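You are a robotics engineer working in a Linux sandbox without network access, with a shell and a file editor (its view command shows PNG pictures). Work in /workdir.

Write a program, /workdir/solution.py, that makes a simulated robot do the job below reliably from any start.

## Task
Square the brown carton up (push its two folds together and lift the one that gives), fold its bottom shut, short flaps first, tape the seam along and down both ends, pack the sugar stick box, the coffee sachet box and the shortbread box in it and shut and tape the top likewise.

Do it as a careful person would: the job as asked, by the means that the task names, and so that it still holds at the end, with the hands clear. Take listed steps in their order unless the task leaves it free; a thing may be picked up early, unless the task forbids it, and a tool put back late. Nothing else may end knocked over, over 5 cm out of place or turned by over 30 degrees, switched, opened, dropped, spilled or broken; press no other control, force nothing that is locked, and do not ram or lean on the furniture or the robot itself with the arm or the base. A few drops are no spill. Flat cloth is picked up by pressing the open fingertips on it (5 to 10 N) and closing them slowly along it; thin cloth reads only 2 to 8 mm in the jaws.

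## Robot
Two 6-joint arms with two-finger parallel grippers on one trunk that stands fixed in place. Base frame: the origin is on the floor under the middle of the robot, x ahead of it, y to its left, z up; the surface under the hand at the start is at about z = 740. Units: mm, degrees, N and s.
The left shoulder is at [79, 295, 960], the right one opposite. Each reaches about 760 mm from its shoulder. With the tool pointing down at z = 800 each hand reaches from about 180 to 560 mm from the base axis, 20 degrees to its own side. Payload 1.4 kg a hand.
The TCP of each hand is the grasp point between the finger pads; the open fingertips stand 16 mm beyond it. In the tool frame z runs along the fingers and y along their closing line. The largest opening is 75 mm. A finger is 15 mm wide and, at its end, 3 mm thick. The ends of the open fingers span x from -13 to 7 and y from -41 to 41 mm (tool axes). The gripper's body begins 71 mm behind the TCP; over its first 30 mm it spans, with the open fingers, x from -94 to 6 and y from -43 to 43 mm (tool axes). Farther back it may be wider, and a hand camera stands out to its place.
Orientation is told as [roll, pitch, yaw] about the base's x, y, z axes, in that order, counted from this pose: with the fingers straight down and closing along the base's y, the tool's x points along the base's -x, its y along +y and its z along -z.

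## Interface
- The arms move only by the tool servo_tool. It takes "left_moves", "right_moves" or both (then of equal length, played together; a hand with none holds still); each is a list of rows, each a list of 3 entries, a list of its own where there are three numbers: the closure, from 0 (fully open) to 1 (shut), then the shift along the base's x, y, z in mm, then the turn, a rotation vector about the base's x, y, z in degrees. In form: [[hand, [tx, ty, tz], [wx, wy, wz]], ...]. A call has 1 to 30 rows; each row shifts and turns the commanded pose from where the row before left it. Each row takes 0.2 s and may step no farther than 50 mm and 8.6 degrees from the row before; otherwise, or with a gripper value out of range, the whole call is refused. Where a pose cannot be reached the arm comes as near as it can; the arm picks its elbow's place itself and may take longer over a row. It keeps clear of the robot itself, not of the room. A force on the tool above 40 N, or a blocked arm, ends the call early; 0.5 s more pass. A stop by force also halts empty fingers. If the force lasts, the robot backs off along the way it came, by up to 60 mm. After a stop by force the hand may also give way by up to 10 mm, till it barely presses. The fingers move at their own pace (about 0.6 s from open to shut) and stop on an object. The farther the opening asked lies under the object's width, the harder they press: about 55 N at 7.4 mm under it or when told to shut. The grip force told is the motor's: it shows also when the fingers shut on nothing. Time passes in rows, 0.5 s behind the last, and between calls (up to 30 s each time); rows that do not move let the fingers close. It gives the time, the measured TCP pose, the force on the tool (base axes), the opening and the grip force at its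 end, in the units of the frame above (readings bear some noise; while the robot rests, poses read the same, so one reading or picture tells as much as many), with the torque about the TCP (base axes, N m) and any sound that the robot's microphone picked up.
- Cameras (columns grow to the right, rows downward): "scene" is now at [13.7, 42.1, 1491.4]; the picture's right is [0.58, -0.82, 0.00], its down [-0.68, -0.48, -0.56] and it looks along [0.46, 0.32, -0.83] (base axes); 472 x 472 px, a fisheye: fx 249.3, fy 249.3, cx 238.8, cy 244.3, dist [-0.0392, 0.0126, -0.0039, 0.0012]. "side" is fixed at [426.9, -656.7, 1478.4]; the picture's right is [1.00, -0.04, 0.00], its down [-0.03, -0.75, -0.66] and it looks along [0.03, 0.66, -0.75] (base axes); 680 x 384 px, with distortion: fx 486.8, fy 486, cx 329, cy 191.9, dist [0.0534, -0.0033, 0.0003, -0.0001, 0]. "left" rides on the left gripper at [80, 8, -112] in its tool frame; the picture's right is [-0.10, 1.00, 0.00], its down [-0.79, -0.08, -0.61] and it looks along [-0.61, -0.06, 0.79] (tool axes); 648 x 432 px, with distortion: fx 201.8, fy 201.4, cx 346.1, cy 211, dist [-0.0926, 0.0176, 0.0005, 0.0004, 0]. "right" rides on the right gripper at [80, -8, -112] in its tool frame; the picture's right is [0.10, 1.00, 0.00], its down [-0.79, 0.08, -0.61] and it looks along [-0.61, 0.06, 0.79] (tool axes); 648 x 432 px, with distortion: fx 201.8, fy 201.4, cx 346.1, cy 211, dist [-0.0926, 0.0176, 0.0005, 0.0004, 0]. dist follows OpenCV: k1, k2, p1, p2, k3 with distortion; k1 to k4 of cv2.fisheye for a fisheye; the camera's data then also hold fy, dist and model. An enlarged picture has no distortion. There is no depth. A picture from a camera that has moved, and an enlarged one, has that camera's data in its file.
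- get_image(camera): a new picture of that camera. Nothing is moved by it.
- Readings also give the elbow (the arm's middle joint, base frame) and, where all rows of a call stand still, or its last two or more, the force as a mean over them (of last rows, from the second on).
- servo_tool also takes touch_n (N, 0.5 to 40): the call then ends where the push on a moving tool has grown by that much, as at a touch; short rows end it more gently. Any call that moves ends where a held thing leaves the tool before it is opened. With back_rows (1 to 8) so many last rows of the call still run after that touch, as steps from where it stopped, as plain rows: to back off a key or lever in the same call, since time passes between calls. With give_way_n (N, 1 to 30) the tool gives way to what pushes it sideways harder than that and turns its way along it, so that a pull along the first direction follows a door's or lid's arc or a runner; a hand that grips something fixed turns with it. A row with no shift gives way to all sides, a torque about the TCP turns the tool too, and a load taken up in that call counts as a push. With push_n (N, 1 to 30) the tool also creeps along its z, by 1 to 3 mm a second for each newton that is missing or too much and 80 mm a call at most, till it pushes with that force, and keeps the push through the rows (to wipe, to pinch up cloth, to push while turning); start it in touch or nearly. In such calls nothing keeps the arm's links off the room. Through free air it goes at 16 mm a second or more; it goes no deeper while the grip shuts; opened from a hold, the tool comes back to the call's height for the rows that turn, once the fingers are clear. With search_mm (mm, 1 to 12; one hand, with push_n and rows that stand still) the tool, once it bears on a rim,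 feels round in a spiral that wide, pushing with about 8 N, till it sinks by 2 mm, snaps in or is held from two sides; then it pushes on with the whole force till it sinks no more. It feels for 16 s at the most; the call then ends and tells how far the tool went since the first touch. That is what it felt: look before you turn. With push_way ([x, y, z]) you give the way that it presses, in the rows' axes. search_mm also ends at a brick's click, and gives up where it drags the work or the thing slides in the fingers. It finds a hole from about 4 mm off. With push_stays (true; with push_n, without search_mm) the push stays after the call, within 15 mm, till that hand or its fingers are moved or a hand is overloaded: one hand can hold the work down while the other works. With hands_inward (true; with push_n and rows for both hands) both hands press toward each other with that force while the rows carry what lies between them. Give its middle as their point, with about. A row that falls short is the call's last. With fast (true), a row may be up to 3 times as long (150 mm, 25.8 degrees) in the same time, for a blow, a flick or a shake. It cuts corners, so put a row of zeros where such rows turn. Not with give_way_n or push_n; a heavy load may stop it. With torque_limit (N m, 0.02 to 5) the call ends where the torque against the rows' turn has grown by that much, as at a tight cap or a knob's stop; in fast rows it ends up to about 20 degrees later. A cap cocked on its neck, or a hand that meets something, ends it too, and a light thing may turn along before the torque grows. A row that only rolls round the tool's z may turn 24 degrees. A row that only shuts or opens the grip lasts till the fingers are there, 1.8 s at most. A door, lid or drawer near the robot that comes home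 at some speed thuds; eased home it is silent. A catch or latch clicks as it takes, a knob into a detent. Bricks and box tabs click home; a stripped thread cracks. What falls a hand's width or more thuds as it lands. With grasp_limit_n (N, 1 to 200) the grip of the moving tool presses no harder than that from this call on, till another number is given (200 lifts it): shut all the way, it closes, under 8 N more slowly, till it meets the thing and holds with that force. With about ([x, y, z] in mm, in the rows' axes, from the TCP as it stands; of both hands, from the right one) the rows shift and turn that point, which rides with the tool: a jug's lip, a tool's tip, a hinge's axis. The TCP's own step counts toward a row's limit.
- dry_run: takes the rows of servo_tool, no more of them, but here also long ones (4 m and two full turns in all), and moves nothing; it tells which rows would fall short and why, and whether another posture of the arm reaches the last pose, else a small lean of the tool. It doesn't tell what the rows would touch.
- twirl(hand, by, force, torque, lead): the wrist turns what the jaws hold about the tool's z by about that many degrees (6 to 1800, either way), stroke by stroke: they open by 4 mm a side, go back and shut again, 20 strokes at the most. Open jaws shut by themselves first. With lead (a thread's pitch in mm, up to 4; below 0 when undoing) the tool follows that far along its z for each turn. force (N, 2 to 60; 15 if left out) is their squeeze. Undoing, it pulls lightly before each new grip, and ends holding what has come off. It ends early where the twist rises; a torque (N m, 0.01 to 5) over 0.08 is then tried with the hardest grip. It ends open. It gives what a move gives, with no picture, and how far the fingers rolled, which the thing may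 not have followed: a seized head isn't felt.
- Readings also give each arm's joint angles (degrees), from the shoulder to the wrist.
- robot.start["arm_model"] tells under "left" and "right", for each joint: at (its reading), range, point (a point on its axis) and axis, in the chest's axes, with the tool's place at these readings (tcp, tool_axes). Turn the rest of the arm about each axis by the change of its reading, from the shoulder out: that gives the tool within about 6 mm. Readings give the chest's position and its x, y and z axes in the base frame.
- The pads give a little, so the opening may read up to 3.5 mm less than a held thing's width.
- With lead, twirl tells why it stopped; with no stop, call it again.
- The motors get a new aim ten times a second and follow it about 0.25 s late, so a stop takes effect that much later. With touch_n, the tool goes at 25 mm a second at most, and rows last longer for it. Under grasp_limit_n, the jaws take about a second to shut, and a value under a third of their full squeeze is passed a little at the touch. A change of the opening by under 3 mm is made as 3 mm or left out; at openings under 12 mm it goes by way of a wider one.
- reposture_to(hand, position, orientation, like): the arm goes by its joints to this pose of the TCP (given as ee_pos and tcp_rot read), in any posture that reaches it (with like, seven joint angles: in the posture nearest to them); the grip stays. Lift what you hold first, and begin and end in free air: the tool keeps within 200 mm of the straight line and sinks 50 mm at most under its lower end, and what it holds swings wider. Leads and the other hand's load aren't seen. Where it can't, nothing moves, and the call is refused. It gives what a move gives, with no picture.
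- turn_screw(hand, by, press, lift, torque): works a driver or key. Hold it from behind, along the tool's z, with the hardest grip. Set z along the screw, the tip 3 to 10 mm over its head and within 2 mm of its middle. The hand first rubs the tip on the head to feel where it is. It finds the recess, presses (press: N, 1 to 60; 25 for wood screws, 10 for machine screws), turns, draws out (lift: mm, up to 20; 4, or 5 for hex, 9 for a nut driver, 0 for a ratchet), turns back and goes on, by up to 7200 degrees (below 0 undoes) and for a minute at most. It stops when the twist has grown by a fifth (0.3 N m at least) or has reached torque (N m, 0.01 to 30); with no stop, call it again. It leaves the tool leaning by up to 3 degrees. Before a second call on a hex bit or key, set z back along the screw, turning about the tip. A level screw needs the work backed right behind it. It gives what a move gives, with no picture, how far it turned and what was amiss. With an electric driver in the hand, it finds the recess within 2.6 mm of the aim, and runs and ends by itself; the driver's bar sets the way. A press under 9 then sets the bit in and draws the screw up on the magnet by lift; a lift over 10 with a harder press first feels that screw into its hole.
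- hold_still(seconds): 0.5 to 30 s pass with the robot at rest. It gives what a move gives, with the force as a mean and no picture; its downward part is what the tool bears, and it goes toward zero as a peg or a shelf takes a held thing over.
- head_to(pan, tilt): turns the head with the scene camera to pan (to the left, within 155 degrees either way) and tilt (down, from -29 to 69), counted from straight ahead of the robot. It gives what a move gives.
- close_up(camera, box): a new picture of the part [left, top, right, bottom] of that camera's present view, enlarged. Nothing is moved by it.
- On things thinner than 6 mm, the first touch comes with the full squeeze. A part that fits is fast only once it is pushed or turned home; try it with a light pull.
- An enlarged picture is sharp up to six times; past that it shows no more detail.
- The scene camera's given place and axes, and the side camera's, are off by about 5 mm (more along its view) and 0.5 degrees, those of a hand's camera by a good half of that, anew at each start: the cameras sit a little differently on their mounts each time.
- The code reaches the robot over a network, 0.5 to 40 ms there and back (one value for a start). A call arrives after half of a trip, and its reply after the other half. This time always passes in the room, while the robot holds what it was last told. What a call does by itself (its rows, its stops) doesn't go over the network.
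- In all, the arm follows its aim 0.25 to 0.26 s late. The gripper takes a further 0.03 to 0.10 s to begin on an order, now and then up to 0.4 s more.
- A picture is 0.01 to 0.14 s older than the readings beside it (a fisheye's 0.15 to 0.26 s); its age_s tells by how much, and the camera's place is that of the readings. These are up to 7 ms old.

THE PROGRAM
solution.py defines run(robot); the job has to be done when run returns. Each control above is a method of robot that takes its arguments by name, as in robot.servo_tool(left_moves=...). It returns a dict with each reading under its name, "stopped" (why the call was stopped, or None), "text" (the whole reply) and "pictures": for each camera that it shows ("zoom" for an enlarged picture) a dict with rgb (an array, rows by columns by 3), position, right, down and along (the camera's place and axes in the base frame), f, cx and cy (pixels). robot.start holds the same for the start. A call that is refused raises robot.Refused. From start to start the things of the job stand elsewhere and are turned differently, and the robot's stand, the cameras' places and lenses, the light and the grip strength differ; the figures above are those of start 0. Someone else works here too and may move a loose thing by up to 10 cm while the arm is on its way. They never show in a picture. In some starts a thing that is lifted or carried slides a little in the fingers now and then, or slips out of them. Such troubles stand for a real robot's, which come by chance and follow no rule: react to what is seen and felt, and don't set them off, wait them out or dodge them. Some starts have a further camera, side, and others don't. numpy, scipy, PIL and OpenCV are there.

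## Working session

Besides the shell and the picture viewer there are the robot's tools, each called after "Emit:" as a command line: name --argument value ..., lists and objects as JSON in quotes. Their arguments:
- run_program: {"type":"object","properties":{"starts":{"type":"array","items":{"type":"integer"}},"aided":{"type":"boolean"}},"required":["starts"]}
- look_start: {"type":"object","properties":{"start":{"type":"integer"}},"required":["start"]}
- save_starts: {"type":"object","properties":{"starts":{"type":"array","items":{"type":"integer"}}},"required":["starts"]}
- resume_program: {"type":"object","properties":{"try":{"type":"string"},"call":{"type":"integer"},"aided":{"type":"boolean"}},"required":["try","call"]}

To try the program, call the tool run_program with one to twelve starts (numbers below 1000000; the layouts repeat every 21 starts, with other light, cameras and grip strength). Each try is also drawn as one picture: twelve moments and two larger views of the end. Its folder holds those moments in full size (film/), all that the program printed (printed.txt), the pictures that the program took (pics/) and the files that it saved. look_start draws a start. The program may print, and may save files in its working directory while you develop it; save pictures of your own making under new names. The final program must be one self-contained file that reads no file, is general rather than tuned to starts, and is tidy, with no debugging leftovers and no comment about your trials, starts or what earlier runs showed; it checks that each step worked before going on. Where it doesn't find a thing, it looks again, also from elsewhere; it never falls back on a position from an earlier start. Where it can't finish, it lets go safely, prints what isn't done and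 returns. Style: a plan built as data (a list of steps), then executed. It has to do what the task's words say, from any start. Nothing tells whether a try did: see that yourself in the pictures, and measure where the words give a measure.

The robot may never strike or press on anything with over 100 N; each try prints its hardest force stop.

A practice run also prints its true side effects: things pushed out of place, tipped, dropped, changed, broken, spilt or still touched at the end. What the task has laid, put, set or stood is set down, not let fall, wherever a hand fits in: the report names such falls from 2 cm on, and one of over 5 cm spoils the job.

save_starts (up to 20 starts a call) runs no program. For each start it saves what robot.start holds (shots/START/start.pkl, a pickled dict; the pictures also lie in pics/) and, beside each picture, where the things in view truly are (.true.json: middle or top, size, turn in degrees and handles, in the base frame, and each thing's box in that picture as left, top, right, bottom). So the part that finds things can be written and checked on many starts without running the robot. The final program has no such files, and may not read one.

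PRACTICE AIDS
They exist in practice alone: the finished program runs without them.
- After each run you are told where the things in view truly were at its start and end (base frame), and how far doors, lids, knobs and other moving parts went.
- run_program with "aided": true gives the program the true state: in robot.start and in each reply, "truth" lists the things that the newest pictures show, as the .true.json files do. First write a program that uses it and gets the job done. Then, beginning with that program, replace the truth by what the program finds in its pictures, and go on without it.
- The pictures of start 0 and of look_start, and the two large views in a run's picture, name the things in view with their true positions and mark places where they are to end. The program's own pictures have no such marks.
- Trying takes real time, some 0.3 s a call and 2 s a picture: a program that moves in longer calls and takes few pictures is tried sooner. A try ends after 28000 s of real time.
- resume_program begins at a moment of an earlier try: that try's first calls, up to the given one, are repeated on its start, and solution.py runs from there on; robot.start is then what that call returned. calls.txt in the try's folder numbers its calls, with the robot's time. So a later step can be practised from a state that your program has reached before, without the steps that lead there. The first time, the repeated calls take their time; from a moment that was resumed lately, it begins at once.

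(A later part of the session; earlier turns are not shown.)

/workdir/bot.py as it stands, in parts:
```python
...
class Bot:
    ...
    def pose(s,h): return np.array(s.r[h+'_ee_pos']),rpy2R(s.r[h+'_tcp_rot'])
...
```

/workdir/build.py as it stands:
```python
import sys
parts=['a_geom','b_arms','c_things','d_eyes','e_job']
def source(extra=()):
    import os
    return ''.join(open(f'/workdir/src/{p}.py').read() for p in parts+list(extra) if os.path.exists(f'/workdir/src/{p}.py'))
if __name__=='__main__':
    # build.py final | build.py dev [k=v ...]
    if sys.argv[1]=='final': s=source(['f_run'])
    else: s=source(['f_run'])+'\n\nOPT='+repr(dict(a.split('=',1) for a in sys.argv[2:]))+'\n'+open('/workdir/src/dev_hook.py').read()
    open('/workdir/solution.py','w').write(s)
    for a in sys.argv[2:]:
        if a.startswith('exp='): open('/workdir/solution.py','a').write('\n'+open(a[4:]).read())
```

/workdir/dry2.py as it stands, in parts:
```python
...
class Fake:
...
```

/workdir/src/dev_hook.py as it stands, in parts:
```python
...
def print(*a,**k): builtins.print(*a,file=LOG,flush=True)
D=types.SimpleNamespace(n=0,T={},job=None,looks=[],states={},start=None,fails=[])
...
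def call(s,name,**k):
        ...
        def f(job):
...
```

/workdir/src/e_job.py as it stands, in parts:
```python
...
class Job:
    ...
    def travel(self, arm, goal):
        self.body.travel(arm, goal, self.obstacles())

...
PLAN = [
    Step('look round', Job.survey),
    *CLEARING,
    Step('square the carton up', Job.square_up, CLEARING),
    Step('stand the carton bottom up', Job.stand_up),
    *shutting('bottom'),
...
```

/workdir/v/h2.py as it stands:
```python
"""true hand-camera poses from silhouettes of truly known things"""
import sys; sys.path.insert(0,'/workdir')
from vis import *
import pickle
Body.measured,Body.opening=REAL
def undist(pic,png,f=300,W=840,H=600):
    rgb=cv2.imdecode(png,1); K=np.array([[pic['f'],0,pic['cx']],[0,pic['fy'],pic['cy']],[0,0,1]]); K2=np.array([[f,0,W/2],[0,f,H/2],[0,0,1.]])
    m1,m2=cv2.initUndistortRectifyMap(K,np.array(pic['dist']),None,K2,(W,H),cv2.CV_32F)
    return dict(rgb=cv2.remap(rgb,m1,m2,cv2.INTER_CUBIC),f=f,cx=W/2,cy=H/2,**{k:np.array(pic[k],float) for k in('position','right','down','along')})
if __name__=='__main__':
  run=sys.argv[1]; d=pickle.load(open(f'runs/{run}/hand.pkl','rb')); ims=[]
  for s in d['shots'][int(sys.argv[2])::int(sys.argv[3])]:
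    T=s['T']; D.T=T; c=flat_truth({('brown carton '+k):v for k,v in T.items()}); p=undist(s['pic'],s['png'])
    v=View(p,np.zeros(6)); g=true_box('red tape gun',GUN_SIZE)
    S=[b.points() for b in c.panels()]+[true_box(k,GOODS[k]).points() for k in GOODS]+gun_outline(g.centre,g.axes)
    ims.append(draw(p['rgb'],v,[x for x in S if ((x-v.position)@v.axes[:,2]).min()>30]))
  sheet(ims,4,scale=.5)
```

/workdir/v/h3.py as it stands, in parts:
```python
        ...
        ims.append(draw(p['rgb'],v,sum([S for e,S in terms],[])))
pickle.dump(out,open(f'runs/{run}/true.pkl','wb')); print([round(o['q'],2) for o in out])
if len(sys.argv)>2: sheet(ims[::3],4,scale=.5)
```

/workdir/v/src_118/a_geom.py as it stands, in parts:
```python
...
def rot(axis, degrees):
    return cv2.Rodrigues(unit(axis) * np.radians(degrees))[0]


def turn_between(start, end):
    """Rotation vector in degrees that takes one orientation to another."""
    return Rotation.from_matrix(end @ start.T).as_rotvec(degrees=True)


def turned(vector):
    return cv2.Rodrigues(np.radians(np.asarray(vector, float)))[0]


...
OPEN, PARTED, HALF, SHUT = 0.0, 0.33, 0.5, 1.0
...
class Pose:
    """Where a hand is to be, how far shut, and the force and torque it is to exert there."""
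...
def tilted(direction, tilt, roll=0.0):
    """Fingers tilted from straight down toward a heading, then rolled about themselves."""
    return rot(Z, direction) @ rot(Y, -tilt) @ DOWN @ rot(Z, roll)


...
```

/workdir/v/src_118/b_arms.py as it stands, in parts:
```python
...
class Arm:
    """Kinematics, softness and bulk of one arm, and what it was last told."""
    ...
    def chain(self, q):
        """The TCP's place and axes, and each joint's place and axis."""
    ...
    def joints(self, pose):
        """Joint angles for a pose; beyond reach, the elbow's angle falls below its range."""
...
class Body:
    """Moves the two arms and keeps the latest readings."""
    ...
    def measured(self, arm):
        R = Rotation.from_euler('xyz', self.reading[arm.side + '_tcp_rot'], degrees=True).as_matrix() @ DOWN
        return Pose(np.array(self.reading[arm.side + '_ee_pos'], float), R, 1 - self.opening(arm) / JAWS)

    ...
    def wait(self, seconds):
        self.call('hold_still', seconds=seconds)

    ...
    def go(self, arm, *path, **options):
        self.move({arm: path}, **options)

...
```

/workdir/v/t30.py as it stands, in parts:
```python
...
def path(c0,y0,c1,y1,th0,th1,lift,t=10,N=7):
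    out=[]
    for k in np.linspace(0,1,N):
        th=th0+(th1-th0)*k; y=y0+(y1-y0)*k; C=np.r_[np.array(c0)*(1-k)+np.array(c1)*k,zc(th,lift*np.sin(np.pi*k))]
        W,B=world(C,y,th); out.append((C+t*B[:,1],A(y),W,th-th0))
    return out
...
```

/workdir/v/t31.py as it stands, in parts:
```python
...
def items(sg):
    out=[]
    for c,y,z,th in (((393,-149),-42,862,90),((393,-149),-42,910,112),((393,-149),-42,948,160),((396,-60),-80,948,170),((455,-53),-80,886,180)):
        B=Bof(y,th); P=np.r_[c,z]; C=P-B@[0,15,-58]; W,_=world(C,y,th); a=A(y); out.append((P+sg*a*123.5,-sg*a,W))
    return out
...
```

View /workdir/v/a.png

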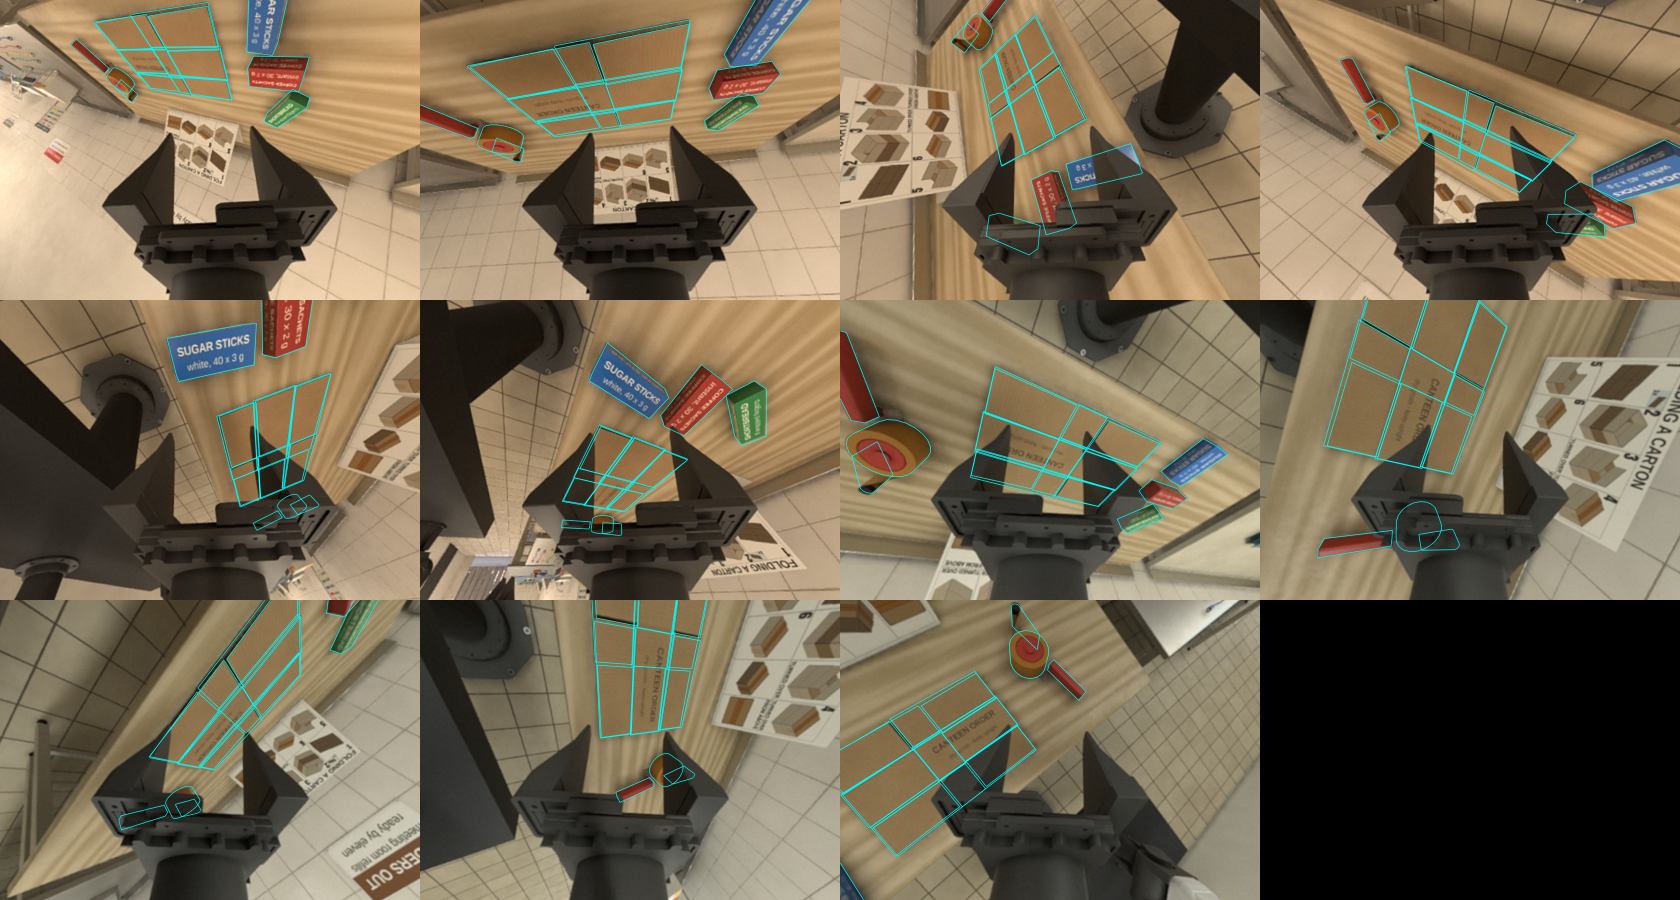

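```bash
cd /workdir && cat > v/h4.py <<'EOF'
import sys; sys.path.insert(0,'/workdir'); sys.path.insert(0,'/workdir/v')
from h2 import *
def load(run,side):
    A=Arm(side); R=[]
    for o in pickle.load(open(f'runs/{run}/true.pkl','rb')):
        if o['side']!=side: continue
        b=Body(Fake()); b.reading=o['reading']; m=b.measured(b.left if side=='left' else b.right)
        (p0,A0),(p1,A1)=o['given'],o['true']; dR=A1@np.linalg.inv(A0); dR=Rotation.from_matrix(dR).as_matrix()
        t=Pose(p1+dR@(m.p-p0),dR@m.R); q=A.joints(m); _,_,pl,ax=A.chain(q)
        com=m.p+m.R@[-35,0,-95]; tau=(ax*np.cross((com-pl)/1000,-Z*9.81)).sum(1)
        R.append(dict(m=m,t=t,q=q,dq=A.joints(t)-q,tau=tau,cam=(p0,A0),tcam=(p1,A1),cmd=Pose(*o['cmd'])))
    return A,R
if __name__=='__main__':
  for run in sys.argv[1:]:
    for side in ('left','right'):
        A,R=load(run,side); E=np.array([r['t'].p-r['m'].p for r in R]); C=np.array([r['m'].p-r['cmd'].p for r in R])
        print(run,side,'tcp err mean',E.mean(0),'sd',E.std(0),'max',np.linalg.norm(E,axis=1).max().round(),'| read-cmd',C.mean(0),C.std(0))
        if run==sys.argv[1]:
            for r in R: print('  ',r['q'].round(),'dq',r['dq'],'tau',(r['tau'][3:]*10).round(0),'e',(r['t'].p-r['m'].p).round())
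EOF
python3 v/h4.py 125_start12 125_start11 125_start10 | sed 's/  */ /g;s/\. / /g;s/\.\]/]/g;s/\[ /[/g'
```

```text
125_start12 left tcp err mean [-4 -3.2 4.9] sd [3.4 5.7 4.5] max 18.0 | read-cmd [0.5 0.5 -1 ] [0.9 1.3 1.6]
 [-6 -11 111 56 59 -7] dq [-2.8 -2.5 1.1 -1.1 -3.7 1 ] tau [5 3 -0] e [-1 3 11]
 [21 9 117 31 90 10] dq [-0.9 -3.3 3.1 -3.1 -2.6 2.9] tau [5 0 -0] e [-2 -4 7]
 [40 9 96 54 106 9] dq [0.2 -2 1.3 -1.8 -2.2 3.9] tau [4 -2 0] e [-5 -10 5]
 [53 23 81 61 115 43] dq [0.6 -2.6 3.7 -3.7 -1.8 4.1] tau [3 -2 0] e [-7 -9 0]
 [54 11 105 50 124 16] dq [0.8 -0.9 -0.7 0.7 -2.4 5.1] tau [2 -4 0] e [-9 -12 3]
 [36 50 51 71 72 70] dq [-0.7 -4.7 8.6 -6.9 -2.4 2.8] tau [2 3 -0] e [-1 -0 5]
 [-9 29 102 65 38 43] dq [-2.2 -1.8 2 -1.6 -2.3 0.5] tau [-4 6 -0] e [2 9 7]
 [48 13 90 65 94 91] dq [-0.1 -3.8 5.2 -4.7 -1.9 3.6] tau [3 0 -0] e [-4 -3 3]
 [40 11 96 49 120 -70] dq [-0.4 0.3 -2.6 1.5 -3.3 3.8] tau [5 -4 0] e [-1 -7 3]
 [48 11 107 36 86 63] dq [0.2 -3.1 3.8 -3.9 -1.5 3.5] tau [6 1 -0] e [-6 -4 7]
 [19 31 69 74 63 100] dq [-0.4 -4.1 5.5 -5 -1.7 3.3] tau [1 4 -0] e [-1 -0 9]
 [26 6 126 18 115 -43] dq [-0.6 -3.2 3.5 -3.7 -2.8 3 ] tau [6 -3 1] e [-5 -3 -0]
 [36 -4 125 47 97 -68] dq [0.5 -3.4 2.5 -1.9 -2.1 4.5] tau [3 -2 0] e [-10 -5 1]
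 [22 11 116 3 69 105] dq [-1.4 -3 3 -2.6 -3.2 2.6] tau [10 2 -1] e [-6 7 15]
 [50 28 84 71 124 29] dq [0.4 -1.4 1.5 -1.7 -2.7 5 ] tau [-1 -4 0] e [-7 -10 -4]
 [17 10 108 56 88 -42] dq [-1.1 -1.3 -0.3 -0 -3 2.1] tau [1 -0 0] e [0 -4 7]
125_start12 right tcp err mean [-6.1 -0.6 1.2] sd [2.8 3.8 6 ] max 15.0 | read-cmd [0.2 -0.4 -0.2] [0.9 0.8 1.5]
 [-5 30 67 74 71 104] dq [-0.7 3.5 -7.5 7 -1.7 -4.4] tau [2 3 -0] e [-3 -0 10]
 [6 14 84 68 100 -89] dq [-0.1 -1.5 1.2 2.2 -1.6 -4.5] tau [3 -2 0] e [-11 3 0]
 [16 23 90 68 88 1] dq [-0.2 1.6 -3.8 4.5 -1.3 -4.3] tau [-1 0 -0] e [-1 -1 9]
 [44 29 97 61 140 -10] dq [0.4 0.6 1.1 1.1 -0.3 -3 ] tau [-2 -5 1] e [-6 -4 -4]
 [22 -18 127 46 101 57] dq [-0.6 2.1 -2.9 4.2 -1.7 -4.9] tau [6 -1 -0] e [-7 -3 1]
 [-1 36 65 64 62 75] dq [-0.6 0.9 -2.8 4 -1.6 -5.4] tau [3 4 -0] e [-8 -2 6]
 [37 16 104 49 106 56] dq [-0.1 2.1 -2.5 3.6 -0.5 -4 ] tau [2 -1 0] e [-5 -4 -2]
 [23 -10 146 17 126 -58] dq [1.2 0.5 1.6 0.1 -0.5 -4.1] tau [5 -4 1] e [-6 3 -8]
 [22 -32 158 14 89 76] dq [-2.9 -0.6 -2.5 7.1 -3.1 -6.5] tau [9 1 -1] e [-11 -10 1]
 [-20 -0 112 58 64 41] dq [-0.7 1.6 -2.7 3.6 -2.4 -5.1] tau [1 3 -0] e [-3 1 7]
 [29 22 87 63 109 -1] dq [0.3 1.4 -2.4 3.9 -1 -3.9] tau [1 -2 0] e [-5 -1 3]
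 [8 -27 132 45 86 105] dq [-2 2.3 -4 5.4 -3 -6.1] tau [7 1 -0] e [-7 -1 5]
 [29 30 99 39 132 -60] dq [1.2 0.6 2.2 -0.3 0.7 -4 ] tau [2 -5 0] e [-8 2 -10]
 [15 41 75 67 117 -105] dq [0.5 1.1 -3 4.9 -1.2 -3.2] tau [-0 -4 -0] e [-4 7 2]
 [36 -8 115 67 136 -101] dq [0.2 -1.2 1.8 1.8 -1.2 -4.3] tau [1 -6 -0] e [-9 -2 -8]
 [24 9 96 57 100 93] dq [0.5 4.3 -7.9 7.9 -1 -3.9] tau [4 -0 -0] e [-4 5 7]
125_start11 left tcp err mean [0.7 10.5 -16.1] sd [6.6 7.5 8.1] max 34.0 | read-cmd [0.5 0.1 -0.2] [1.2 0.9 1.7]
125_start11 right tcp err mean [0.6 1.2 0.2] sd [2.3 2 2 ] max 7.0 | read-cmd [-0.2 -0.3 -0.3] [0.9 0.8 0.9]
125_start10 left tcp err mean [-0.5 1.2 -1.4] sd [1.8 1.6 1.3] max 5.0 | read-cmd [-0.2 -0 -0.4] [1 1.2 1.1]
125_start10 right tcp err mean [0.4 -3.2 -6.7] sd [3.4 7.7 5.9] max 22.0 | read-cmd [0.5 0 -0.9] [1 1 1.4]
```

```bash
cd /workdir && cat > v/h5.py <<'EOF'
import sys; sys.path.insert(0,'/workdir'); sys.path.insert(0,'/workdir/v')
from h4 import *
def grav(A,q):
    p,R,pl,ax=A.chain(q); ms=[(1.0,p+R@[-35,0,-95],6),(.4,pl[4],4),(.8,(pl[2]+pl[3])/2,3),(.8,(pl[1]+pl[2])/2,2)]
    return sum(np.where(np.arange(6)<k,(ax*np.cross((c-pl)/1000,-Z*9.81*m)).sum(1),0) for m,c,k in ms)
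def fit(A,R,parts):
    n={'o':6,'t':6,'g':5,'b':6,'s':5}; G=[grav(A,r['q']) for r in R]
    def res(x,prior=True):
        P={};i=0
        for k in parts: P[k]=x[i:i+n[k]]; i+=n[k]
        out=[]
        for r,g in zip(R,G):
            q=r['q']+P.get('o',0)+np.r_[0,P.get('g',np.zeros(5))]*g/[1,8,5,1,.5,.3]+np.r_[0,P.get('s',np.zeros(5))]*np.tanh(g/.03)
            p,M,_,_=A.chain(q); p0,M0,_,_=A.chain(r['q']); p=p+r['m'].p-p0
            if 't' in P: p=p+M@P['t'][:3]*5; M=M@turned(P['t'][3:])
            if 'b' in P: Rb=turned(P['b'][3:]); p=A.base+Rb@(p-A.base)+P['b'][:3]*5; M=Rb@M
            out.append(np.r_[(p-r['t'].p)/2,turn_between(r['t'].R,M)/.3])
        return np.r_[np.ravel(out),x/3] if prior else np.array(out)*[2,2,2,.3,.3,.3]
    x=least_squares(res,np.zeros(sum(n[k] for k in parts)),loss='soft_l1').x; e=res(x,False)
    return x,np.sqrt((e[:,:3]**2).sum(1).mean()),np.sqrt((e[:,3:]**2).sum(1).mean())
if __name__=='__main__':
  for run in sys.argv[1:]:
    for side in ('left','right'):
        A,R=load(run,side); print(run,side,'raw %.1f %.1f'%(np.sqrt(np.mean([((r['t'].p-r['m'].p)**2).sum() for r in R])),np.sqrt(np.mean([(turn_between(r['t'].R,r['m'].R)**2).sum() for r in R]))))
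        for parts in ('o','t','ot','og','os','otg'):
            x,a,b=fit(A,R,parts); print('  ',parts,'%.1f mm %.2f deg'%(a,b),x)
EOF
python3 v/h5.py 125_start12 125_start11 125_start10 | sed 's/  */ /g;s/\. / /g;s/\.\]/]/g;s/\[ /[/g'
```

```text
125_start12 left raw 10.7 5.2
 o 7.5 mm 0.86 deg [-0.5 -2.5 2.6 -3 -2.4 3.1]
 t 7.0 mm 2.98 deg [0 -0.9 -1.3 2.7 -0.6 -3.6]
 ot 5.5 mm 0.80 deg [-0.4 -0.9 2.6 -4.4 -2.3 1.6 0.3 0.1 -2.2 0.3 -0.2 -1.6]
 og 6.6 mm 0.88 deg [-0.6 -4 2.1 -2.9 -2.5 3 1.7 0.5 0.1 0.4 0.7]
 os 7.2 mm 0.82 deg [-0.5 -1.3 1.3 -2.9 -2.4 3.1 -1.3 1.3 0.1 0.2 0.1]
 otg 5.1 mm 0.78 deg [-0.4 -2.2 1.1 -4.2 -2.2 1.6 0.3 0.1 -2.2 0.5 -0.1 -1.6 1.5 1.6 -0.5 0 0.8]
125_start12 right raw 9.8 5.7
 o 8.5 mm 1.12 deg [-0.1 0.9 -2 3.6 -1.3 -4.4]
 t 9.1 mm 2.87 deg [0.3 -0 -1.1 0.6 1.2 -4.5]
 ot 5.9 mm 0.95 deg [-0.5 0.6 -0.8 2.7 -1.7 -2.3 -0.4 0.6 -0.7 0.8 0.2 -2.5]
 og 7.6 mm 1.03 deg [-0.1 1.9 4 3.1 -1.4 -4.2 -1.1 -6.5 1.7 -0.4 1 ]
 os 8.8 mm 1.01 deg [-0.1 0.5 -1.1 3.6 -1.4 -4.3 0.5 -1.1 0.1 -0.3 0.1]
 otg 5.7 mm 0.77 deg [-0.5 1.4 0.5 2.2 -1.9 -2.2 -0.6 0.6 -1.1 0.7 -0.2 -2.4 -0.7 -1.2 0.4 -1 0.9]
125_start11 left raw 23.2 7.3
 o 11.6 mm 1.54 deg [-0.2 3.4 -1.2 3.7 3.1 -1.7]
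 t 18.3 mm 5.73 deg [1.5 -1.8 2.3 3.2 4.9 1.8]
 ot 8.6 mm 1.49 deg [-0.6 1.8 -2.1 5.9 3 -1.1 -1.5 -0.2 2.8 0.1 0.5 1.1]
 og 9.4 mm 1.48 deg [0.1 5.3 -9.2 4.1 3.3 -1.4 -2.2 8.4 -1.7 -1.3 -2.1]
 os 11.6 mm 1.41 deg [0 1.7 -0.6 3 3.2 -1.4 1.7 -0.6 0.8 -0.5 -0.4]
 otg 6.3 mm 1.46 deg [-0.6 3.6 -7.9 6.2 3.1 -1 -1.6 0 2.5 -0.3 0.2 1 -2 6.1 -0.9 -1.2 -2.1]
125_start11 right raw 3.9 1.4
 o 4.2 mm 0.63 deg [0.3 -0 0.1 -0.5 0.7 -0.6]
 t 3.4 mm 1.01 deg [-0.1 0.4 0 -0.1 -0.5 -0.8]
 ot 3.3 mm 0.56 deg [0.3 -0.1 0.4 -0.7 0.9 -0.3 0 0.5 -0.2 -0.3 0.1 -0.4]
 og 3.9 mm 0.59 deg [0.3 -0.4 1.7 -0.7 0.7 -0.6 0.4 -1.6 0.3 -0.2 -0.5]
 os 4.2 mm 0.62 deg [0.3 -0 0.1 -0.5 0.7 -0.7 -0 0.1 -0 -0 -0.1]
 otg 3.2 mm 0.54 deg [0.3 -0.5 0.4 -0.7 0.8 -0.3 -0 0.5 -0.1 -0.2 0 -0.4 0.5 0.1 0.1 -0.2 -0.7]
125_start10 left raw 3.3 1.6
 o 2.9 mm 0.50 deg [-0.1 0.4 -0.2 0.7 0.2 -1.3]
 t 3.2 mm 1.02 deg [-0 -0.2 0.2 0.1 0.2 1.2]
 ot 1.5 mm 0.41 deg [-0.2 0.2 -0.2 1 0.3 -0.7 -0.3 -0.4 0.2 0.1 -0.3 0.7]
 og 2.7 mm 0.44 deg [-0.1 0.4 -0.9 0.6 0.2 -1.2 -0 0.8 0.3 0 0.3]
 os 2.8 mm 0.44 deg [-0.1 0.2 -0.1 0.5 0.2 -1.3 0.2 -0.1 0.3 0.2 0 ]
 otg 1.3 mm 0.35 deg [-0.1 0.1 -0.1 0.9 0.3 -0.6 -0.3 -0.3 0.2 0.1 -0.3 0.7 0.2 -0.2 0.4 -0.1 0.9]
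125_start10 right raw 12.7 6.3
 o 9.5 mm 1.23 deg [0.3 2.7 -2.3 2.9 2.2 -4.3]
 t 8.1 mm 3.78 deg [-1.1 -1.3 1 2.9 -0.2 -4 ]
 ot 7.8 mm 1.22 deg [0.8 1.1 -2.3 4.5 2.4 -1.9 -1.2 0.2 1.6 -0 0.1 -1.9]
 og 8.2 mm 1.16 deg [0.4 4.5 -2.8 2.7 2.3 -4 -2.5 0.6 0.2 -0.5 1 ]
 os 9.3 mm 1.17 deg [0.3 1.3 -1.1 2.6 2.3 -4.2 1.3 -1.1 0.5 -0.2 -0 ]
 otg 6.2 mm 1.15 deg [0.8 3 -2.3 3.8 2.3 -1.9 -1.2 -0 1.3 0.2 -0.3 -1.9 -2.1 0 0.5 -0.8 0.3]
```

```bash
cd /workdir && cat > v/h6.py <<'EOF'
import sys; sys.path.insert(0,'/workdir'); sys.path.insert(0,'/workdir/v')
from h5 import *
def ridge(Xs,Y,lam):
    # Xs: list of 3xk design; leave-one-out rms
    def sol(idx):
        A=np.concatenate([Xs[i] for i in idx]); y=np.concatenate([Y[i] for i in idx]); return np.linalg.solve(A.T@A+lam*np.eye(A.shape[1]),A.T@y)
    n=len(Y); x=sol(range(n)); e=[Y[i]-Xs[i]@sol([j for j in range(n) if j!=i]) for i in range(n)]; f=[Y[i]-Xs[i]@x for i in range(n)]
    return x,np.sqrt(np.mean(np.sum(np.square(f),1))),np.sqrt(np.mean(np.sum(np.square(e),1)))
for run in sys.argv[1:]:
  for side in ('left','right'):
    A,R=load(run,side); EP=[r['t'].p-r['m'].p for r in R]; ER=[turn_between(r['m'].R,r['t'].R) for r in R]; print(run,side)
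    Jp=[];Jr=[];G=[]
    for r in R:
        p,M,pl,ax=A.chain(r['q']); Jp.append(np.cross(ax,p-pl).T*np.pi/180); Jr.append(ax.T); G.append(grav(A,r['q'])/[1,8,5,1,.5,.3])
    Ms=[r['m'].R for r in R]; I=[np.eye(3)]*len(R); H=lambda *a:[np.hstack(x) for x in zip(*a)]
    for nm,Xs,Y,lam in (('pos const',I,EP,.1),('pos J',Jp,EP,1),('pos J+tool',H(Jp,[5*M for M in Ms]),EP,1),('pos tool+const',H(Ms,I),EP,.05),('pos J+Jg',H(Jp,[j*g for j,g in zip(Jp,G)]),EP,1),
                        ('rot J',Jr,ER,.02),('rot J+tool',H(Jr,Ms),ER,.02),('rot J+Jg',H(Jr,[j*g for j,g in zip(Jr,G)]),ER,.05)):
        x,a,b=ridge(Xs,Y,lam); print('   %-15s fit %.2f loo %.2f'%(nm,a,b),x)
EOF
python3 v/h6.py 125_start12 125_start11 125_start10 | sed 's/  */ /g;s/\. / /g;s/\.\]/]/g;s/\[ /[/g'
```

```text
125_start12 left
 pos const fit 8.00 loo 8.53 [-4 -3.2 4.8]
 pos J fit 7.06 loo 8.07 [-0.3 -1 0.3 -0.4 -2.3 1.6]
 pos J+tool fit 4.75 loo 5.96 [-0.3 0.4 0.6 -1.6 -2.4 0 0.1 -0.1 -2.1]
 pos tool+const fit 6.27 loo 7.21 [-0.4 -2.7 -9.1 -1.2 -3 -2.8]
 pos J+Jg fit 5.24 loo 6.77 [-0.5 -3.4 1.1 -1.1 -3.1 0.5 0 2.1 -0.3 0.7 2.5 0.9]
 rot J fit 0.78 loo 0.85 [-1.2 -0.9 -0.9 -0.9 -2.7 2.4]
 rot J+tool fit 0.71 loo 0.85 [-1.1 -0.9 -0.9 -0.9 -2.6 1.2 0.3 -0.2 -1.2]
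 rot J+Jg fit 0.75 loo 0.91 [-1.3 -1 -1 -1 -2.7 2.3 0 -0.1 0.3 -0 0.3 0.5]
125_start12 right
 pos const fit 7.61 loo 8.11 [-6 -0.6 1.2]
 pos J fit 6.28 loo 7.06 [-0.7 -1.1 0.7 0.7 -2.6 -0.1]
 pos J+tool fit 5.17 loo 6.22 [-0.8 -0.8 1.3 -0.1 -2.6 -0 -0.4 -0 -1 ]
 pos tool+const fit 6.93 loo 7.84 [-0.1 1.4 -7.2 -3.7 -1.6 -4.9]
 pos J+Jg fit 5.06 loo 6.10 [-0.6 -1.3 1.9 0.7 -1.9 0.5 0 0.2 -1.7 1.8 1.9 0.5]
 rot J fit 1.08 loo 1.19 [0.4 0.9 0.9 0.9 -1.2 -3.9]
 rot J+tool fit 0.94 loo 1.09 [-0.4 0.8 0.8 0.8 -1.6 -2.3 0.7 0.2 -2.3]
 rot J+Jg fit 0.87 loo 1.08 [0.1 0.3 0.3 0.3 -1.4 -4.2 0 -0.4 1.9 0.6 -0.8 -0.1]
125_start11 left
 pos const fit 12.92 loo 13.78 [0.7 10.4 -16 ]
 pos J fit 10.49 loo 11.53 [-1.3 2.4 -0.2 2.6 0 -0.8]
 pos J+tool fit 8.15 loo 10.22 [-1.4 0.2 -0.4 4.5 1.4 -0 -1.4 0.2 3.1]
 pos tool+const fit 12.08 loo 14.79 [-3.3 -3.6 10.4 -0.1 14.4 -6.4]
 pos J+Jg fit 8.96 loo 11.11 [-0.9 5 -3.1 3.1 1 -1.6 0 -2.4 2.3 0.3 -1.9 0.7]
 rot J fit 1.52 loo 1.72 [-0.1 2 2 2 3.3 -1.9]
 rot J+tool fit 1.42 loo 1.80 [-0.2 2 2 2 2.8 -1 -0.3 0.6 1 ]
 rot J+Jg fit 1.43 loo 1.80 [0.3 1.4 1.4 1.4 3.3 -1.4 0 -0.1 2.3 -0.1 -1 -1.7]
125_start11 right
 pos const fit 3.59 loo 3.82 [0.6 1.2 0.2]
 pos J fit 3.22 loo 3.57 [0.3 -0.1 0.2 -0.3 0.6 2.5]
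 pos J+tool fit 3.20 loo 3.63 [0.3 -0 0.1 -0.2 0.7 0.1 0 0.4 -0.1]
 pos tool+const fit 3.30 loo 3.69 [-0.1 1.5 0.1 0.2 0.9 0.1]
 pos J+Jg fit 3.08 loo 3.69 [0.3 -0.8 0.9 -0.8 0.6 2.4 0 0.6 -0.4 0.3 -0.2 0.2]
 rot J fit 0.55 loo 0.61 [-0.3 -0.2 -0.2 -0.2 0.6 -1.2]
 rot J+tool fit 0.52 loo 0.60 [-0.2 -0.2 -0.2 -0.2 0.8 -0.5 -0.2 0.1 -0.5]
 rot J+Jg fit 0.51 loo 0.64 [-0.3 -0.2 -0.2 -0.2 0.6 -1.2 0 0.3 -0.3 0 -0.3 -0.5]
125_start10 left
 pos const fit 2.70 loo 2.88 [-0.5 1.2 -1.4]
 pos J fit 2.01 loo 2.23 [-0.2 0.3 -0.1 0.6 0.1 1.2]
 pos J+tool fit 1.46 loo 1.78 [-0.1 0.1 -0 0.8 0.2 0 -0.3 -0.2 0.2]
 pos tool+const fit 2.14 loo 2.50 [-1.6 -1.4 1.8 -1.4 2.5 0.2]
 pos J+Jg fit 1.86 loo 2.20 [-0.2 -0.1 -0 0.3 0 1.1 0 0.3 0 0.5 0 -0 ]
 rot J fit 0.47 loo 0.52 [-0.4 0.3 0.3 0.3 0.2 -1.6]
 rot J+tool fit 0.39 loo 0.46 [-0.4 0.3 0.3 0.3 0.2 -0.8 0.1 -0.3 0.8]
 rot J+Jg fit 0.43 loo 0.49 [-0.2 0.2 0.2 0.2 0.2 -1.4 0 -0.1 0.4 0.3 0.1 0.4]
125_start10 right
 pos const fit 10.22 loo 10.90 [0.4 -3.1 -6.7]
 pos J fit 8.51 loo 10.01 [0.6 0 1 -0.9 2.5 -3.8]
 pos J+tool fit 6.14 loo 7.62 [0.8 -1.7 0.8 0.5 1.8 -0.1 -1.4 -0.8 2 ]
 pos tool+const fit 7.90 loo 9.15 [-5.8 -6.6 9 -2.1 -0.1 3.3]
 pos J+Jg fit 7.79 loo 9.87 [0.6 2.7 -0.9 0.6 2.5 -3.1 0 -2.4 0.6 0.4 0.3 -1 ]
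 rot J fit 1.21 loo 1.36 [0.6 1.2 1.2 1.2 2.3 -4.1]
 rot J+tool fit 1.20 loo 1.47 [0.4 1.1 1.1 1.1 2.3 -2.2 0.2 0.2 -2.2]
 rot J+Jg fit 1.05 loo 1.36 [0.8 0.3 0.3 0.3 2.4 -3.9 0 -1.1 3.7 -0.3 -0.5 -0.2]
```

```bash
cd /workdir && cat > v/h7.py <<'EOF'
import sys; sys.path.insert(0,'/workdir'); sys.path.insert(0,'/workdir/v')
from h5 import *
W=np.array([.5]*3+[2.5]*3)
def ridge(Xs,Y):
    def sol(idx):
        A=np.concatenate([Xs[i]*W[:,None] for i in idx]); y=np.concatenate([Y[i]*W for i in idx]); return np.linalg.solve(A.T@A+np.eye(A.shape[1]),A.T@y)
    n=len(Y); x=sol(range(n)); e=np.array([Y[i]-Xs[i]@sol([j for j in range(n) if j!=i]) for i in range(n)])
    return x,np.sqrt((e[:,:3]**2).sum(1).mean()),np.sqrt((e[:,3:]**2).sum(1).mean())
def feats(A,r,prev):
    q=r['q']; p,M,pl,ax=A.chain(q); J=np.r_[np.cross(ax,p-pl).T*np.pi/180,ax.T]; g=grav(A,q); F={}
    F['o']=3*J; F['g']=2*J*g/[1,8,5,1,.5,.3]; F['s']=1.5*J*np.tanh(g/.03); F['b']=1.5*J*np.sign(q-prev); F['k']=2*J*(q-[20,10,100,50,90,0])/40
    F['c']=np.c_[3*J*np.sin(np.radians(q)),3*J*np.cos(np.radians(q))]; F['d']=np.c_[2*J*np.sin(np.radians(2*q)),2*J*np.cos(np.radians(2*q))]
    F['t']=np.r_[8*M,0*M]; F['r']=np.r_[0*M,2*M]; F['B']=np.r_[8*np.eye(3),0*M]
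    R=rot(Z,A.sign*q[0]); Rs=[np.eye(3),R]
    for an in (q[1],q[2]-90,q[3]): R=R@rot(Y,an); Rs.append(R)
    Rs.append(R@rot(Z,-A.sign*(q[4]-90)))
    F['L']=np.hstack([np.r_[4*x,0*x] for x in Rs]); F['A']=np.hstack([1.*np.r_[np.cross(x.T,p-c).T*np.pi/180,x] for x,c in zip(Rs,pl)])
    F['p']=np.r_[3*J[:3],0*J[:3]]
    return F
if __name__=='__main__':
  DATA=[]
  for run in sys.argv[1:]:
    for side in ('left','right'):
        A,R=load(run,side); Y_=[np.r_[r['t'].p-r['m'].p,turn_between(r['m'].R,r['t'].R)] for r in R]
        DATA.append(([feats(A,r,R[i-1]['q'] if i else r['q']) for i,r in enumerate(R)],Y_))
  for parts in ('o','ot','ob','os','ok','oc','od','oL','oA','op','otL','otLA','otk','otc','otb','otg','otB','okg','otkg','otLAk','otLAkg','otLAkgb','otLAcg'):
    print(parts.ljust(8),*['%4.1f %.2f |'%ridge([np.hstack([f[k] for k in parts]) for f in F],Y_)[1:] for F,Y_ in DATA])
EOF
python3 v/h7.py 125_start12 125_start11 125_start10
```

```text
o         7.9 0.92 |  8.9 1.22 | 12.1 1.65 |  4.3 0.67 |  3.0 0.54 | 10.1 1.34 |
ot        6.3 0.93 |  6.8 1.21 | 10.1 1.66 |  3.6 0.64 |  1.7 0.51 |  8.8 1.35 |
ob        7.3 1.07 |  9.3 1.21 | 11.7 1.80 |  4.3 0.73 |  3.2 0.58 | 10.0 1.34 |
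os        7.4 0.95 |  9.1 1.17 | 12.4 1.63 |  4.4 0.69 |  3.0 0.53 | 10.0 1.36 |
ok        5.6 1.15 |  8.9 1.19 |  9.2 1.88 |  4.3 0.69 |  3.0 0.57 |  8.0 1.36 |
oc        5.7 1.14 |  8.8 1.30 |  8.4 1.92 |  4.5 0.70 |  3.0 0.54 |  8.0 1.32 |
od        6.3 1.18 |  8.7 1.35 |  8.6 1.99 |  4.6 0.73 |  3.1 0.56 |  8.4 1.34 |
oL        4.9 0.86 |  7.7 1.19 |  7.3 1.68 |  4.2 0.61 |  2.3 0.52 |  7.7 1.35 |
oA        8.3 0.92 |  8.6 1.07 | 12.5 1.52 |  4.1 0.59 |  2.8 0.44 | 10.0 1.32 |
op        8.1 0.85 |  7.1 1.19 | 11.5 1.72 |  3.6 0.61 |  2.2 0.52 | 10.1 1.36 |
otL       5.1 0.86 |  5.7 1.18 |  6.7 1.70 |  3.4 0.61 |  1.5 0.51 |  7.4 1.36 |
otLA      5.0 0.87 |  5.9 1.00 |  6.3 1.49 |  3.5 0.60 |  1.5 0.44 |  7.6 1.25 |
otk       5.8 1.06 |  6.5 1.15 |  7.9 1.83 |  3.4 0.65 |  1.6 0.52 |  7.0 1.35 |
otc       5.8 1.08 |  6.6 1.25 |  7.7 1.97 |  3.6 0.67 |  1.8 0.49 |  7.5 1.22 |
otb       6.4 1.01 |  6.6 1.17 | 10.7 1.76 |  3.5 0.67 |  1.7 0.54 |  8.7 1.38 |
otg       6.0 1.01 |  6.5 1.08 |  8.0 1.72 |  3.5 0.63 |  1.6 0.48 |  7.7 1.31 |
otB       4.7 0.85 |  6.1 1.18 |  6.4 1.68 |  3.7 0.61 |  1.6 0.51 |  6.6 1.35 |
okg       5.5 1.14 |  8.1 1.19 |  8.5 1.93 |  4.4 0.71 |  2.4 0.47 |  7.7 1.39 |
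otkg      5.8 1.07 |  6.3 1.15 |  7.1 1.88 |  3.5 0.67 |  1.5 0.46 |  7.2 1.35 |
otLAk     4.8 0.87 |  5.8 1.03 |  6.3 1.63 |  3.5 0.63 |  1.5 0.40 |  7.8 1.34 |
otLAkg    4.9 0.88 |  5.9 1.01 |  6.3 1.67 |  3.5 0.66 |  1.4 0.34 |  7.8 1.32 |
otLAkgb   5.4 0.96 |  5.9 1.07 |  7.0 1.91 |  3.4 0.62 |  1.4 0.35 |  8.8 1.36 |
otLAcg    4.7 0.96 |  5.8 1.06 |  7.5 1.76 |  3.6 0.70 |  1.5 0.31 |  8.6 1.23 |
```

```bash
cd /workdir && cat > v/x4.py <<'EOF'
def collect(self):
    b=self.body; out=[]; arm=self.left
    q0=arm.joints(Pose(np.array([330,120,980.]),tilted(-40,10),OPEN)); print(q0)
    self.travel(arm,Pose(*arm.chain(q0)[:2],OPEN))
    for j,step in enumerate((7,5,7,8,9,15)):
        for k in (1,2,1,0,-1,-2,-1,0):
            q=q0.copy(); q[j]+=k*step; pose=Pose(*arm.chain(q)[:2],OPEN); self.go(arm,pose)
            b.wait(.5); pic=b.call('get_image',camera=arm.side)['pictures'][arm.side]
            out.append(dict(side=arm.side,pic={k:v for k,v in pic.items() if k!='rgb'},png=cv2.imencode('.png',pic['rgb'])[1],reading={k:v for k,v in b.reading.items() if k not in('pictures','truth','text')},T=dict(D.T),cmd=(pose.p,pose.R)))
    pickle.dump(dict(shots=out),open('hand.pkl','wb'))
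PLAN[1].action=collect
EOF
python3 build.py dev steps=2 exp=v/x4.py; sed -i "s/^for side in ('left','right'):/for side in sorted({s['side'] for s in d['shots']}):/; s/print(\[round(o\['q'\],2) for o in out\])/print(min(o['q'] for o in out))/" v/h3.py
```

```text
(no output)
```

Emit:
run_program --starts '[11]' --aided true

```text
start 11: the program ran to its end; ended at 114 s after 161 calls; force stops 0; side effects: none; picture: runs/126_start11/film.png
truly, at the start (base frame, mm): brown carton middle [366.0, -137.0, 742.0], turned -88.0 degrees; sugar stick box middle [342.0, 131.0, 758.0], turned -89.0 degrees; brown carton inside top [321.0, -139.0, 828.0], turned -88.0 degrees; coffee sachet box middle [489.0, 90.0, 760.0], turned -80.0 degrees; shortbread box middle [533.0, 239.0, 757.0], turned -163.0 degrees; brown carton left wall middle [364.0, -102.0, 749.0], turned to 2.0 degrees (shut 90.0, open 0.0); brown carton front bottom flap middle [272.0, -141.0, 742.0], turned to 0.0 degrees (shut 90.0, open 0.0); brown carton left bottom flap middle [274.0, -106.0, 749.0], turned to 0.0 degrees (shut 90.0, open 0.0); brown carton front top flap middle [459.0, -133.0, 742.0], turned to 0.0 degrees (shut 90.0, open 0.0); brown carton left top flap middle [454.0, -98.0, 749.0], turned to 0.0 degrees (shut 90.0, open 0.0); brown carton back wall middle [373.0, -306.0, 752.0], turned to 178.0 degrees (shut 90.0, open 0.0); brown carton back bottom flap middle [279.0, -310.0, 752.0], turned to 0.0 degrees (shut 90.0, open 0.0); brown carton back top flap middle [467.0, -303.0, 752.0], turned to 0.0 degrees (shut 90.0, open 0.0); red tape gun middle [540.0, -490.0, 769.0], turned 9.0 degrees
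truly, at the end (base frame, mm): brown carton middle [366.0, -137.0, 742.0], turned -88.0 degrees; sugar stick box middle [342.0, 131.0, 758.0], turned -89.0 degrees; brown carton inside top [321.0, -139.0, 828.0], turned -88.0 degrees; coffee sachet box middle [489.0, 90.0, 760.0], turned -80.0 degrees; shortbread box middle [533.0, 239.0, 757.0], turned -163.0 degrees; brown carton right bottom flap middle [284.0, -345.0, 745.0], turned to -0.0 degrees (shut 90.0, open 0.0); brown carton back bottom flap middle [279.0, -310.0, 752.0], turned to 0.0 degrees (shut 90.0, open 0.0); brown carton left wall middle [364.0, -102.0, 749.0], turned to 2.0 degrees (shut 90.0, open 0.0); brown carton back wall middle [373.0, -306.0, 752.0], turned to 178.0 degrees (shut 90.0, open 0.0); brown carton left bottom flap middle [274.0, -106.0, 749.0], turned to 0.0 degrees (shut 90.0, open 0.0); brown carton left top flap middle [454.0, -98.0, 749.0], turned to 0.0 degrees (shut 90.0, open 0.0); brown carton front bottom flap middle [272.0, -141.0, 742.0], turned to 0.0 degrees (shut 90.0, open 0.0); red tape gun middle [540.0, -490.0, 769.0], turned 9.0 degrees; brown carton front top flap middle [459.0, -133.0, 742.0], turned to 0.0 degrees (shut 90.0, open 0.0); brown carton back top flap middle [467.0, -303.0, 752.0], turned to 0.0 degrees (shut 90.0, open 0.0)
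truly, parts that move: brown carton left wall turns from 90 (shut) to 0 (open) degrees: 2 at the start, 2 to 2 on the way, 2 at the end; brown carton front bottom flap turns from 90 (shut) to 0 (open) degrees: 0 at the start, 0 to 0 on the way, 0 at the end; brown carton left bottom flap turns from 90 (shut) to 0 (open) degrees: 0 at the start, 0 to 0 on the way, 0 at the end; brown carton front top flap turns from 90 (shut) to 0 (open) degrees: 0 at the start, 0 to 0 on the way, 0 at the end; brown carton left top flap turns from 90 (shut) to 0 (open) degrees: 0 at the start, 0 to 0 on the way, 0 at the end; brown carton back wall turns from 90 (shut) to 0 (open) degrees: 178 at the start, 178 to 178 on the way, 178 at the end; brown carton back bottom flap turns from 90 (shut) to 0 (open) degrees: 0 at the start, 0 to 0 on the way, 0 at the end; brown carton back top flap turns from 90 (shut) to 0 (open) degrees: 0 at the start, 0 to 0 on the way, 0 at the end
0 troubles | 1 #156 t=114 set the goods ready: (370,-222) yaw - | stops 0
```

```bash
cd /workdir && python3 v/h3.py 126_start11 && cat > v/t1.py <<'EOF'
import sys; sys.path.insert(0,'/workdir'); sys.path.insert(0,'/workdir/v')
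from h5 import *
A,R=load('126_start11','left')
for i,r in enumerate(R): print(i//8,r['q'][i//8].round(),'e',(r['t'].p-r['m'].p).round(),'rot',turn_between(r['m'].R,r['t'].R),'dq',r['dq'])
EOF
python3 v/t1.py | sed 's/  */ /g;s/\. / /g;s/\.\]/]/g;s/\[ /[/g'
```

```text
(370,-222) yaw -88 tip 90 al 2 
0.773067162771572
0 41.0 e [0 13 -14] rot [7.5 2.3 -0.6] dq [0.4 4.4 -1.8 4 4.1 -0.7]
0 48.0 e [7 16 -15] rot [8.1 2 -0.6] dq [-0.6 5.4 -2.7 4.6 3.8 -1.7]
0 41.0 e [2 12 -14] rot [7.4 2.6 -1 ] dq [0.2 4.9 -2.4 4.4 3.8 -1.1]
0 34.0 e [-2 13 -11] rot [6.2 3.2 -1.1] dq [0.2 3.9 -1.8 4.1 3.2 -1.3]
0 27.0 e [-4 10 -9] rot [5.6 4.1 -1.2] dq [0.4 4.1 -2.6 4.8 3 -1.2]
0 20.0 e [-7 7 -8] rot [4.9 4.4 -1.2] dq [0.9 3.4 -2 4.4 3 -0.7]
0 27.0 e [-3 11 -9] rot [5.6 4 -0.8] dq [0.2 3.9 -2.5 4.7 3.1 -0.9]
0 34.0 e [1 13 -10] rot [6.5 3.9 -0.8] dq [-0.3 5.1 -3.7 5.4 3.1 -1.4]
1 16.0 e [3 15 -9] rot [5.9 3.7 -1.2] dq [-0.8 4.7 -3.4 5 2.8 -2.1]
1 21.0 e [4 14 -7] rot [5.8 3.7 -1.4] dq [-0.7 5.2 -4.4 5.4 2.9 -2 ]
1 17.0 e [4 14 -9] rot [6 4 -1.3] dq [-0.7 5.4 -4.3 5.6 2.8 -2.1]
1 12.0 e [1 16 -11] rot [6 3.8 -1.2] dq [-0.8 4.5 -2.5 4.5 2.6 -2.2]
1 7.0 e [3 11 -11] rot [6.8 4.6 -0.9] dq [-0.2 6.2 -4.9 6.2 2.9 -1.6]
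1 2.0 e [-3 10 -14] rot [6.9 3.6 -0.5] dq [0.8 4.2 -2 4.7 3.6 -0.7]
1 7.0 e [-1 12 -12] rot [6.5 3.9 -0.9] dq [-0 4.6 -2.8 5 3 -1.5]
1 12.0 e [3 14 -9] rot [6.1 4.2 -1.1] dq [-0.8 5.3 -4.1 5.7 2.5 -2.2]
2 97.0 e [1 14 -8] rot [6 3.4 -1.2] dq [-0.3 4.5 -2.5 4.2 3.1 -1.5]
2 104.0 e [-0 12 -6] rot [5.8 2.8 -1.1] dq [0 3.9 -1.8 3.5 3.3 -0.7]
2 98.0 e [4 14 -6] rot [6 4.1 -1.2] dq [-1 5.4 -4.2 5.5 2.7 -2.2]
2 91.0 e [0 15 -12] rot [5.9 3.5 -1.1] dq [-0.5 4 -1.8 4 2.8 -2 ]
2 83.0 e [3 13 -12] rot [6.6 4.6 -0.8] dq [-0.6 6 -5.2 6.6 2.6 -2.1]
2 77.0 e [4 12 -15] rot [6.7 4.6 -0.5] dq [-0.5 6.2 -5.5 6.9 2.5 -2 ]
2 83.0 e [-0 13 -15] rot [6.5 3.7 -0.7] dq [-0 4.5 -2.6 4.8 3.1 -1.5]
2 91.0 e [3 13 -9] rot [6.2 4.4 -1.1] dq [-0.6 5.6 -4.7 6.2 2.5 -2.1]
3 75.0 e [-3 12 -9] rot [6 2.8 -0.9] dq [0.4 3.3 -0.9 3.2 3.4 -0.5]
3 83.0 e [-1 13 -6] rot [5.6 2.9 -1.4] dq [-0.1 3.2 -0.9 3.3 3.3 -1 ]
3 76.0 e [-2 12 -8] rot [6 2.9 -1.1] dq [0.3 3.4 -1.1 3.5 3.4 -0.8]
3 68.0 e [1 16 -12] rot [6 3.7 -1.1] dq [-0.7 4.3 -2.3 4.4 2.7 -2.2]
3 60.0 e [4 14 -13] rot [6.6 4.5 -0.8] dq [-0.8 6 -5 6.4 2.5 -2.2]
3 52.0 e [5 13 -17] rot [6.8 4.7 -0.5] dq [-0.7 6.5 -5.8 7 2.3 -2.3]
3 60.0 e [2 14 -15] rot [6.2 4 -0.9] dq [-0.7 5.1 -3.6 5.3 2.4 -2.3]
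3 68.0 e [0 13 -10] rot [6.3 3.8 -1 ] dq [-0.2 4.7 -3.2 5.1 3 -1.6]
4 98.0 e [-0 14 -9] rot [6.3 3.8 -1 ] dq [-0.3 4.3 -2.7 4.7 3 -1.7]
4 107.0 e [-1 13 -8] rot [6.4 3.7 -1.1] dq [-0.1 3.7 -1.8 4.1 3.1 -1.6]
4 98.0 e [-2 13 -9] rot [6.4 3.4 -1 ] dq [0.1 3.8 -1.9 4.3 3.2 -1.3]
4 89.0 e [-1 14 -11] rot [6.1 3.5 -1.2] dq [-0.3 4.1 -2.1 4.3 3 -1.8]
4 80.0 e [-0 11 -13] rot [6.5 3.2 -0.8] dq [0.3 4.6 -2.7 4.5 3.5 -1 ]
4 71.0 e [-1 10 -14] rot [6.6 2.8 -0.7] dq [0.6 4.3 -2.5 4.4 3.8 -0.6]
4 80.0 e [0 14 -14] rot [6.2 3.3 -0.9] dq [-0.2 4.3 -2.1 4.3 3.1 -1.5]
4 89.0 e [3 14 -9] rot [6.1 4.4 -1.2] dq [-0.9 5.6 -4.4 5.9 2.4 -2.3]
5 9.0 e [1 14 -12] rot [6.3 3.6 -1.1] dq [-0.3 4.6 -2.8 4.7 3 -1.7]
5 24.0 e [1 15 -12] rot [6.4 3.6 -1.2] dq [-0.4 4.5 -2.8 4.8 3.1 -1.9]
5 9.0 e [-3 12 -10] rot [6.6 3.2 -0.9] dq [0.4 4 -2.5 4.8 3.5 -0.9]
5 -6.0 e [1 15 -11] rot [6 3.7 -1.1] dq [-0.6 4.5 -2.8 4.7 2.7 -2.1]
5 -21.0 e [3 12 -10] rot [6.6 4.2 -1 ] dq [-0.3 5.6 -4.3 5.8 2.9 -1.7]
5 -36.0 e [-2 10 -13] rot [6.4 3.2 -0.5] dq [0.5 4.3 -1.8 3.7 3.5 -0.4]
5 -21.0 e [3 12 -10] rot [6.5 4.4 -1.1] dq [-0.3 5.8 -4.5 6 2.8 -1.8]
5 -6.0 e [-1 14 -11] rot [6.3 3.5 -1 ] dq [-0.1 4.1 -2.2 4.4 3.1 -1.5]
```

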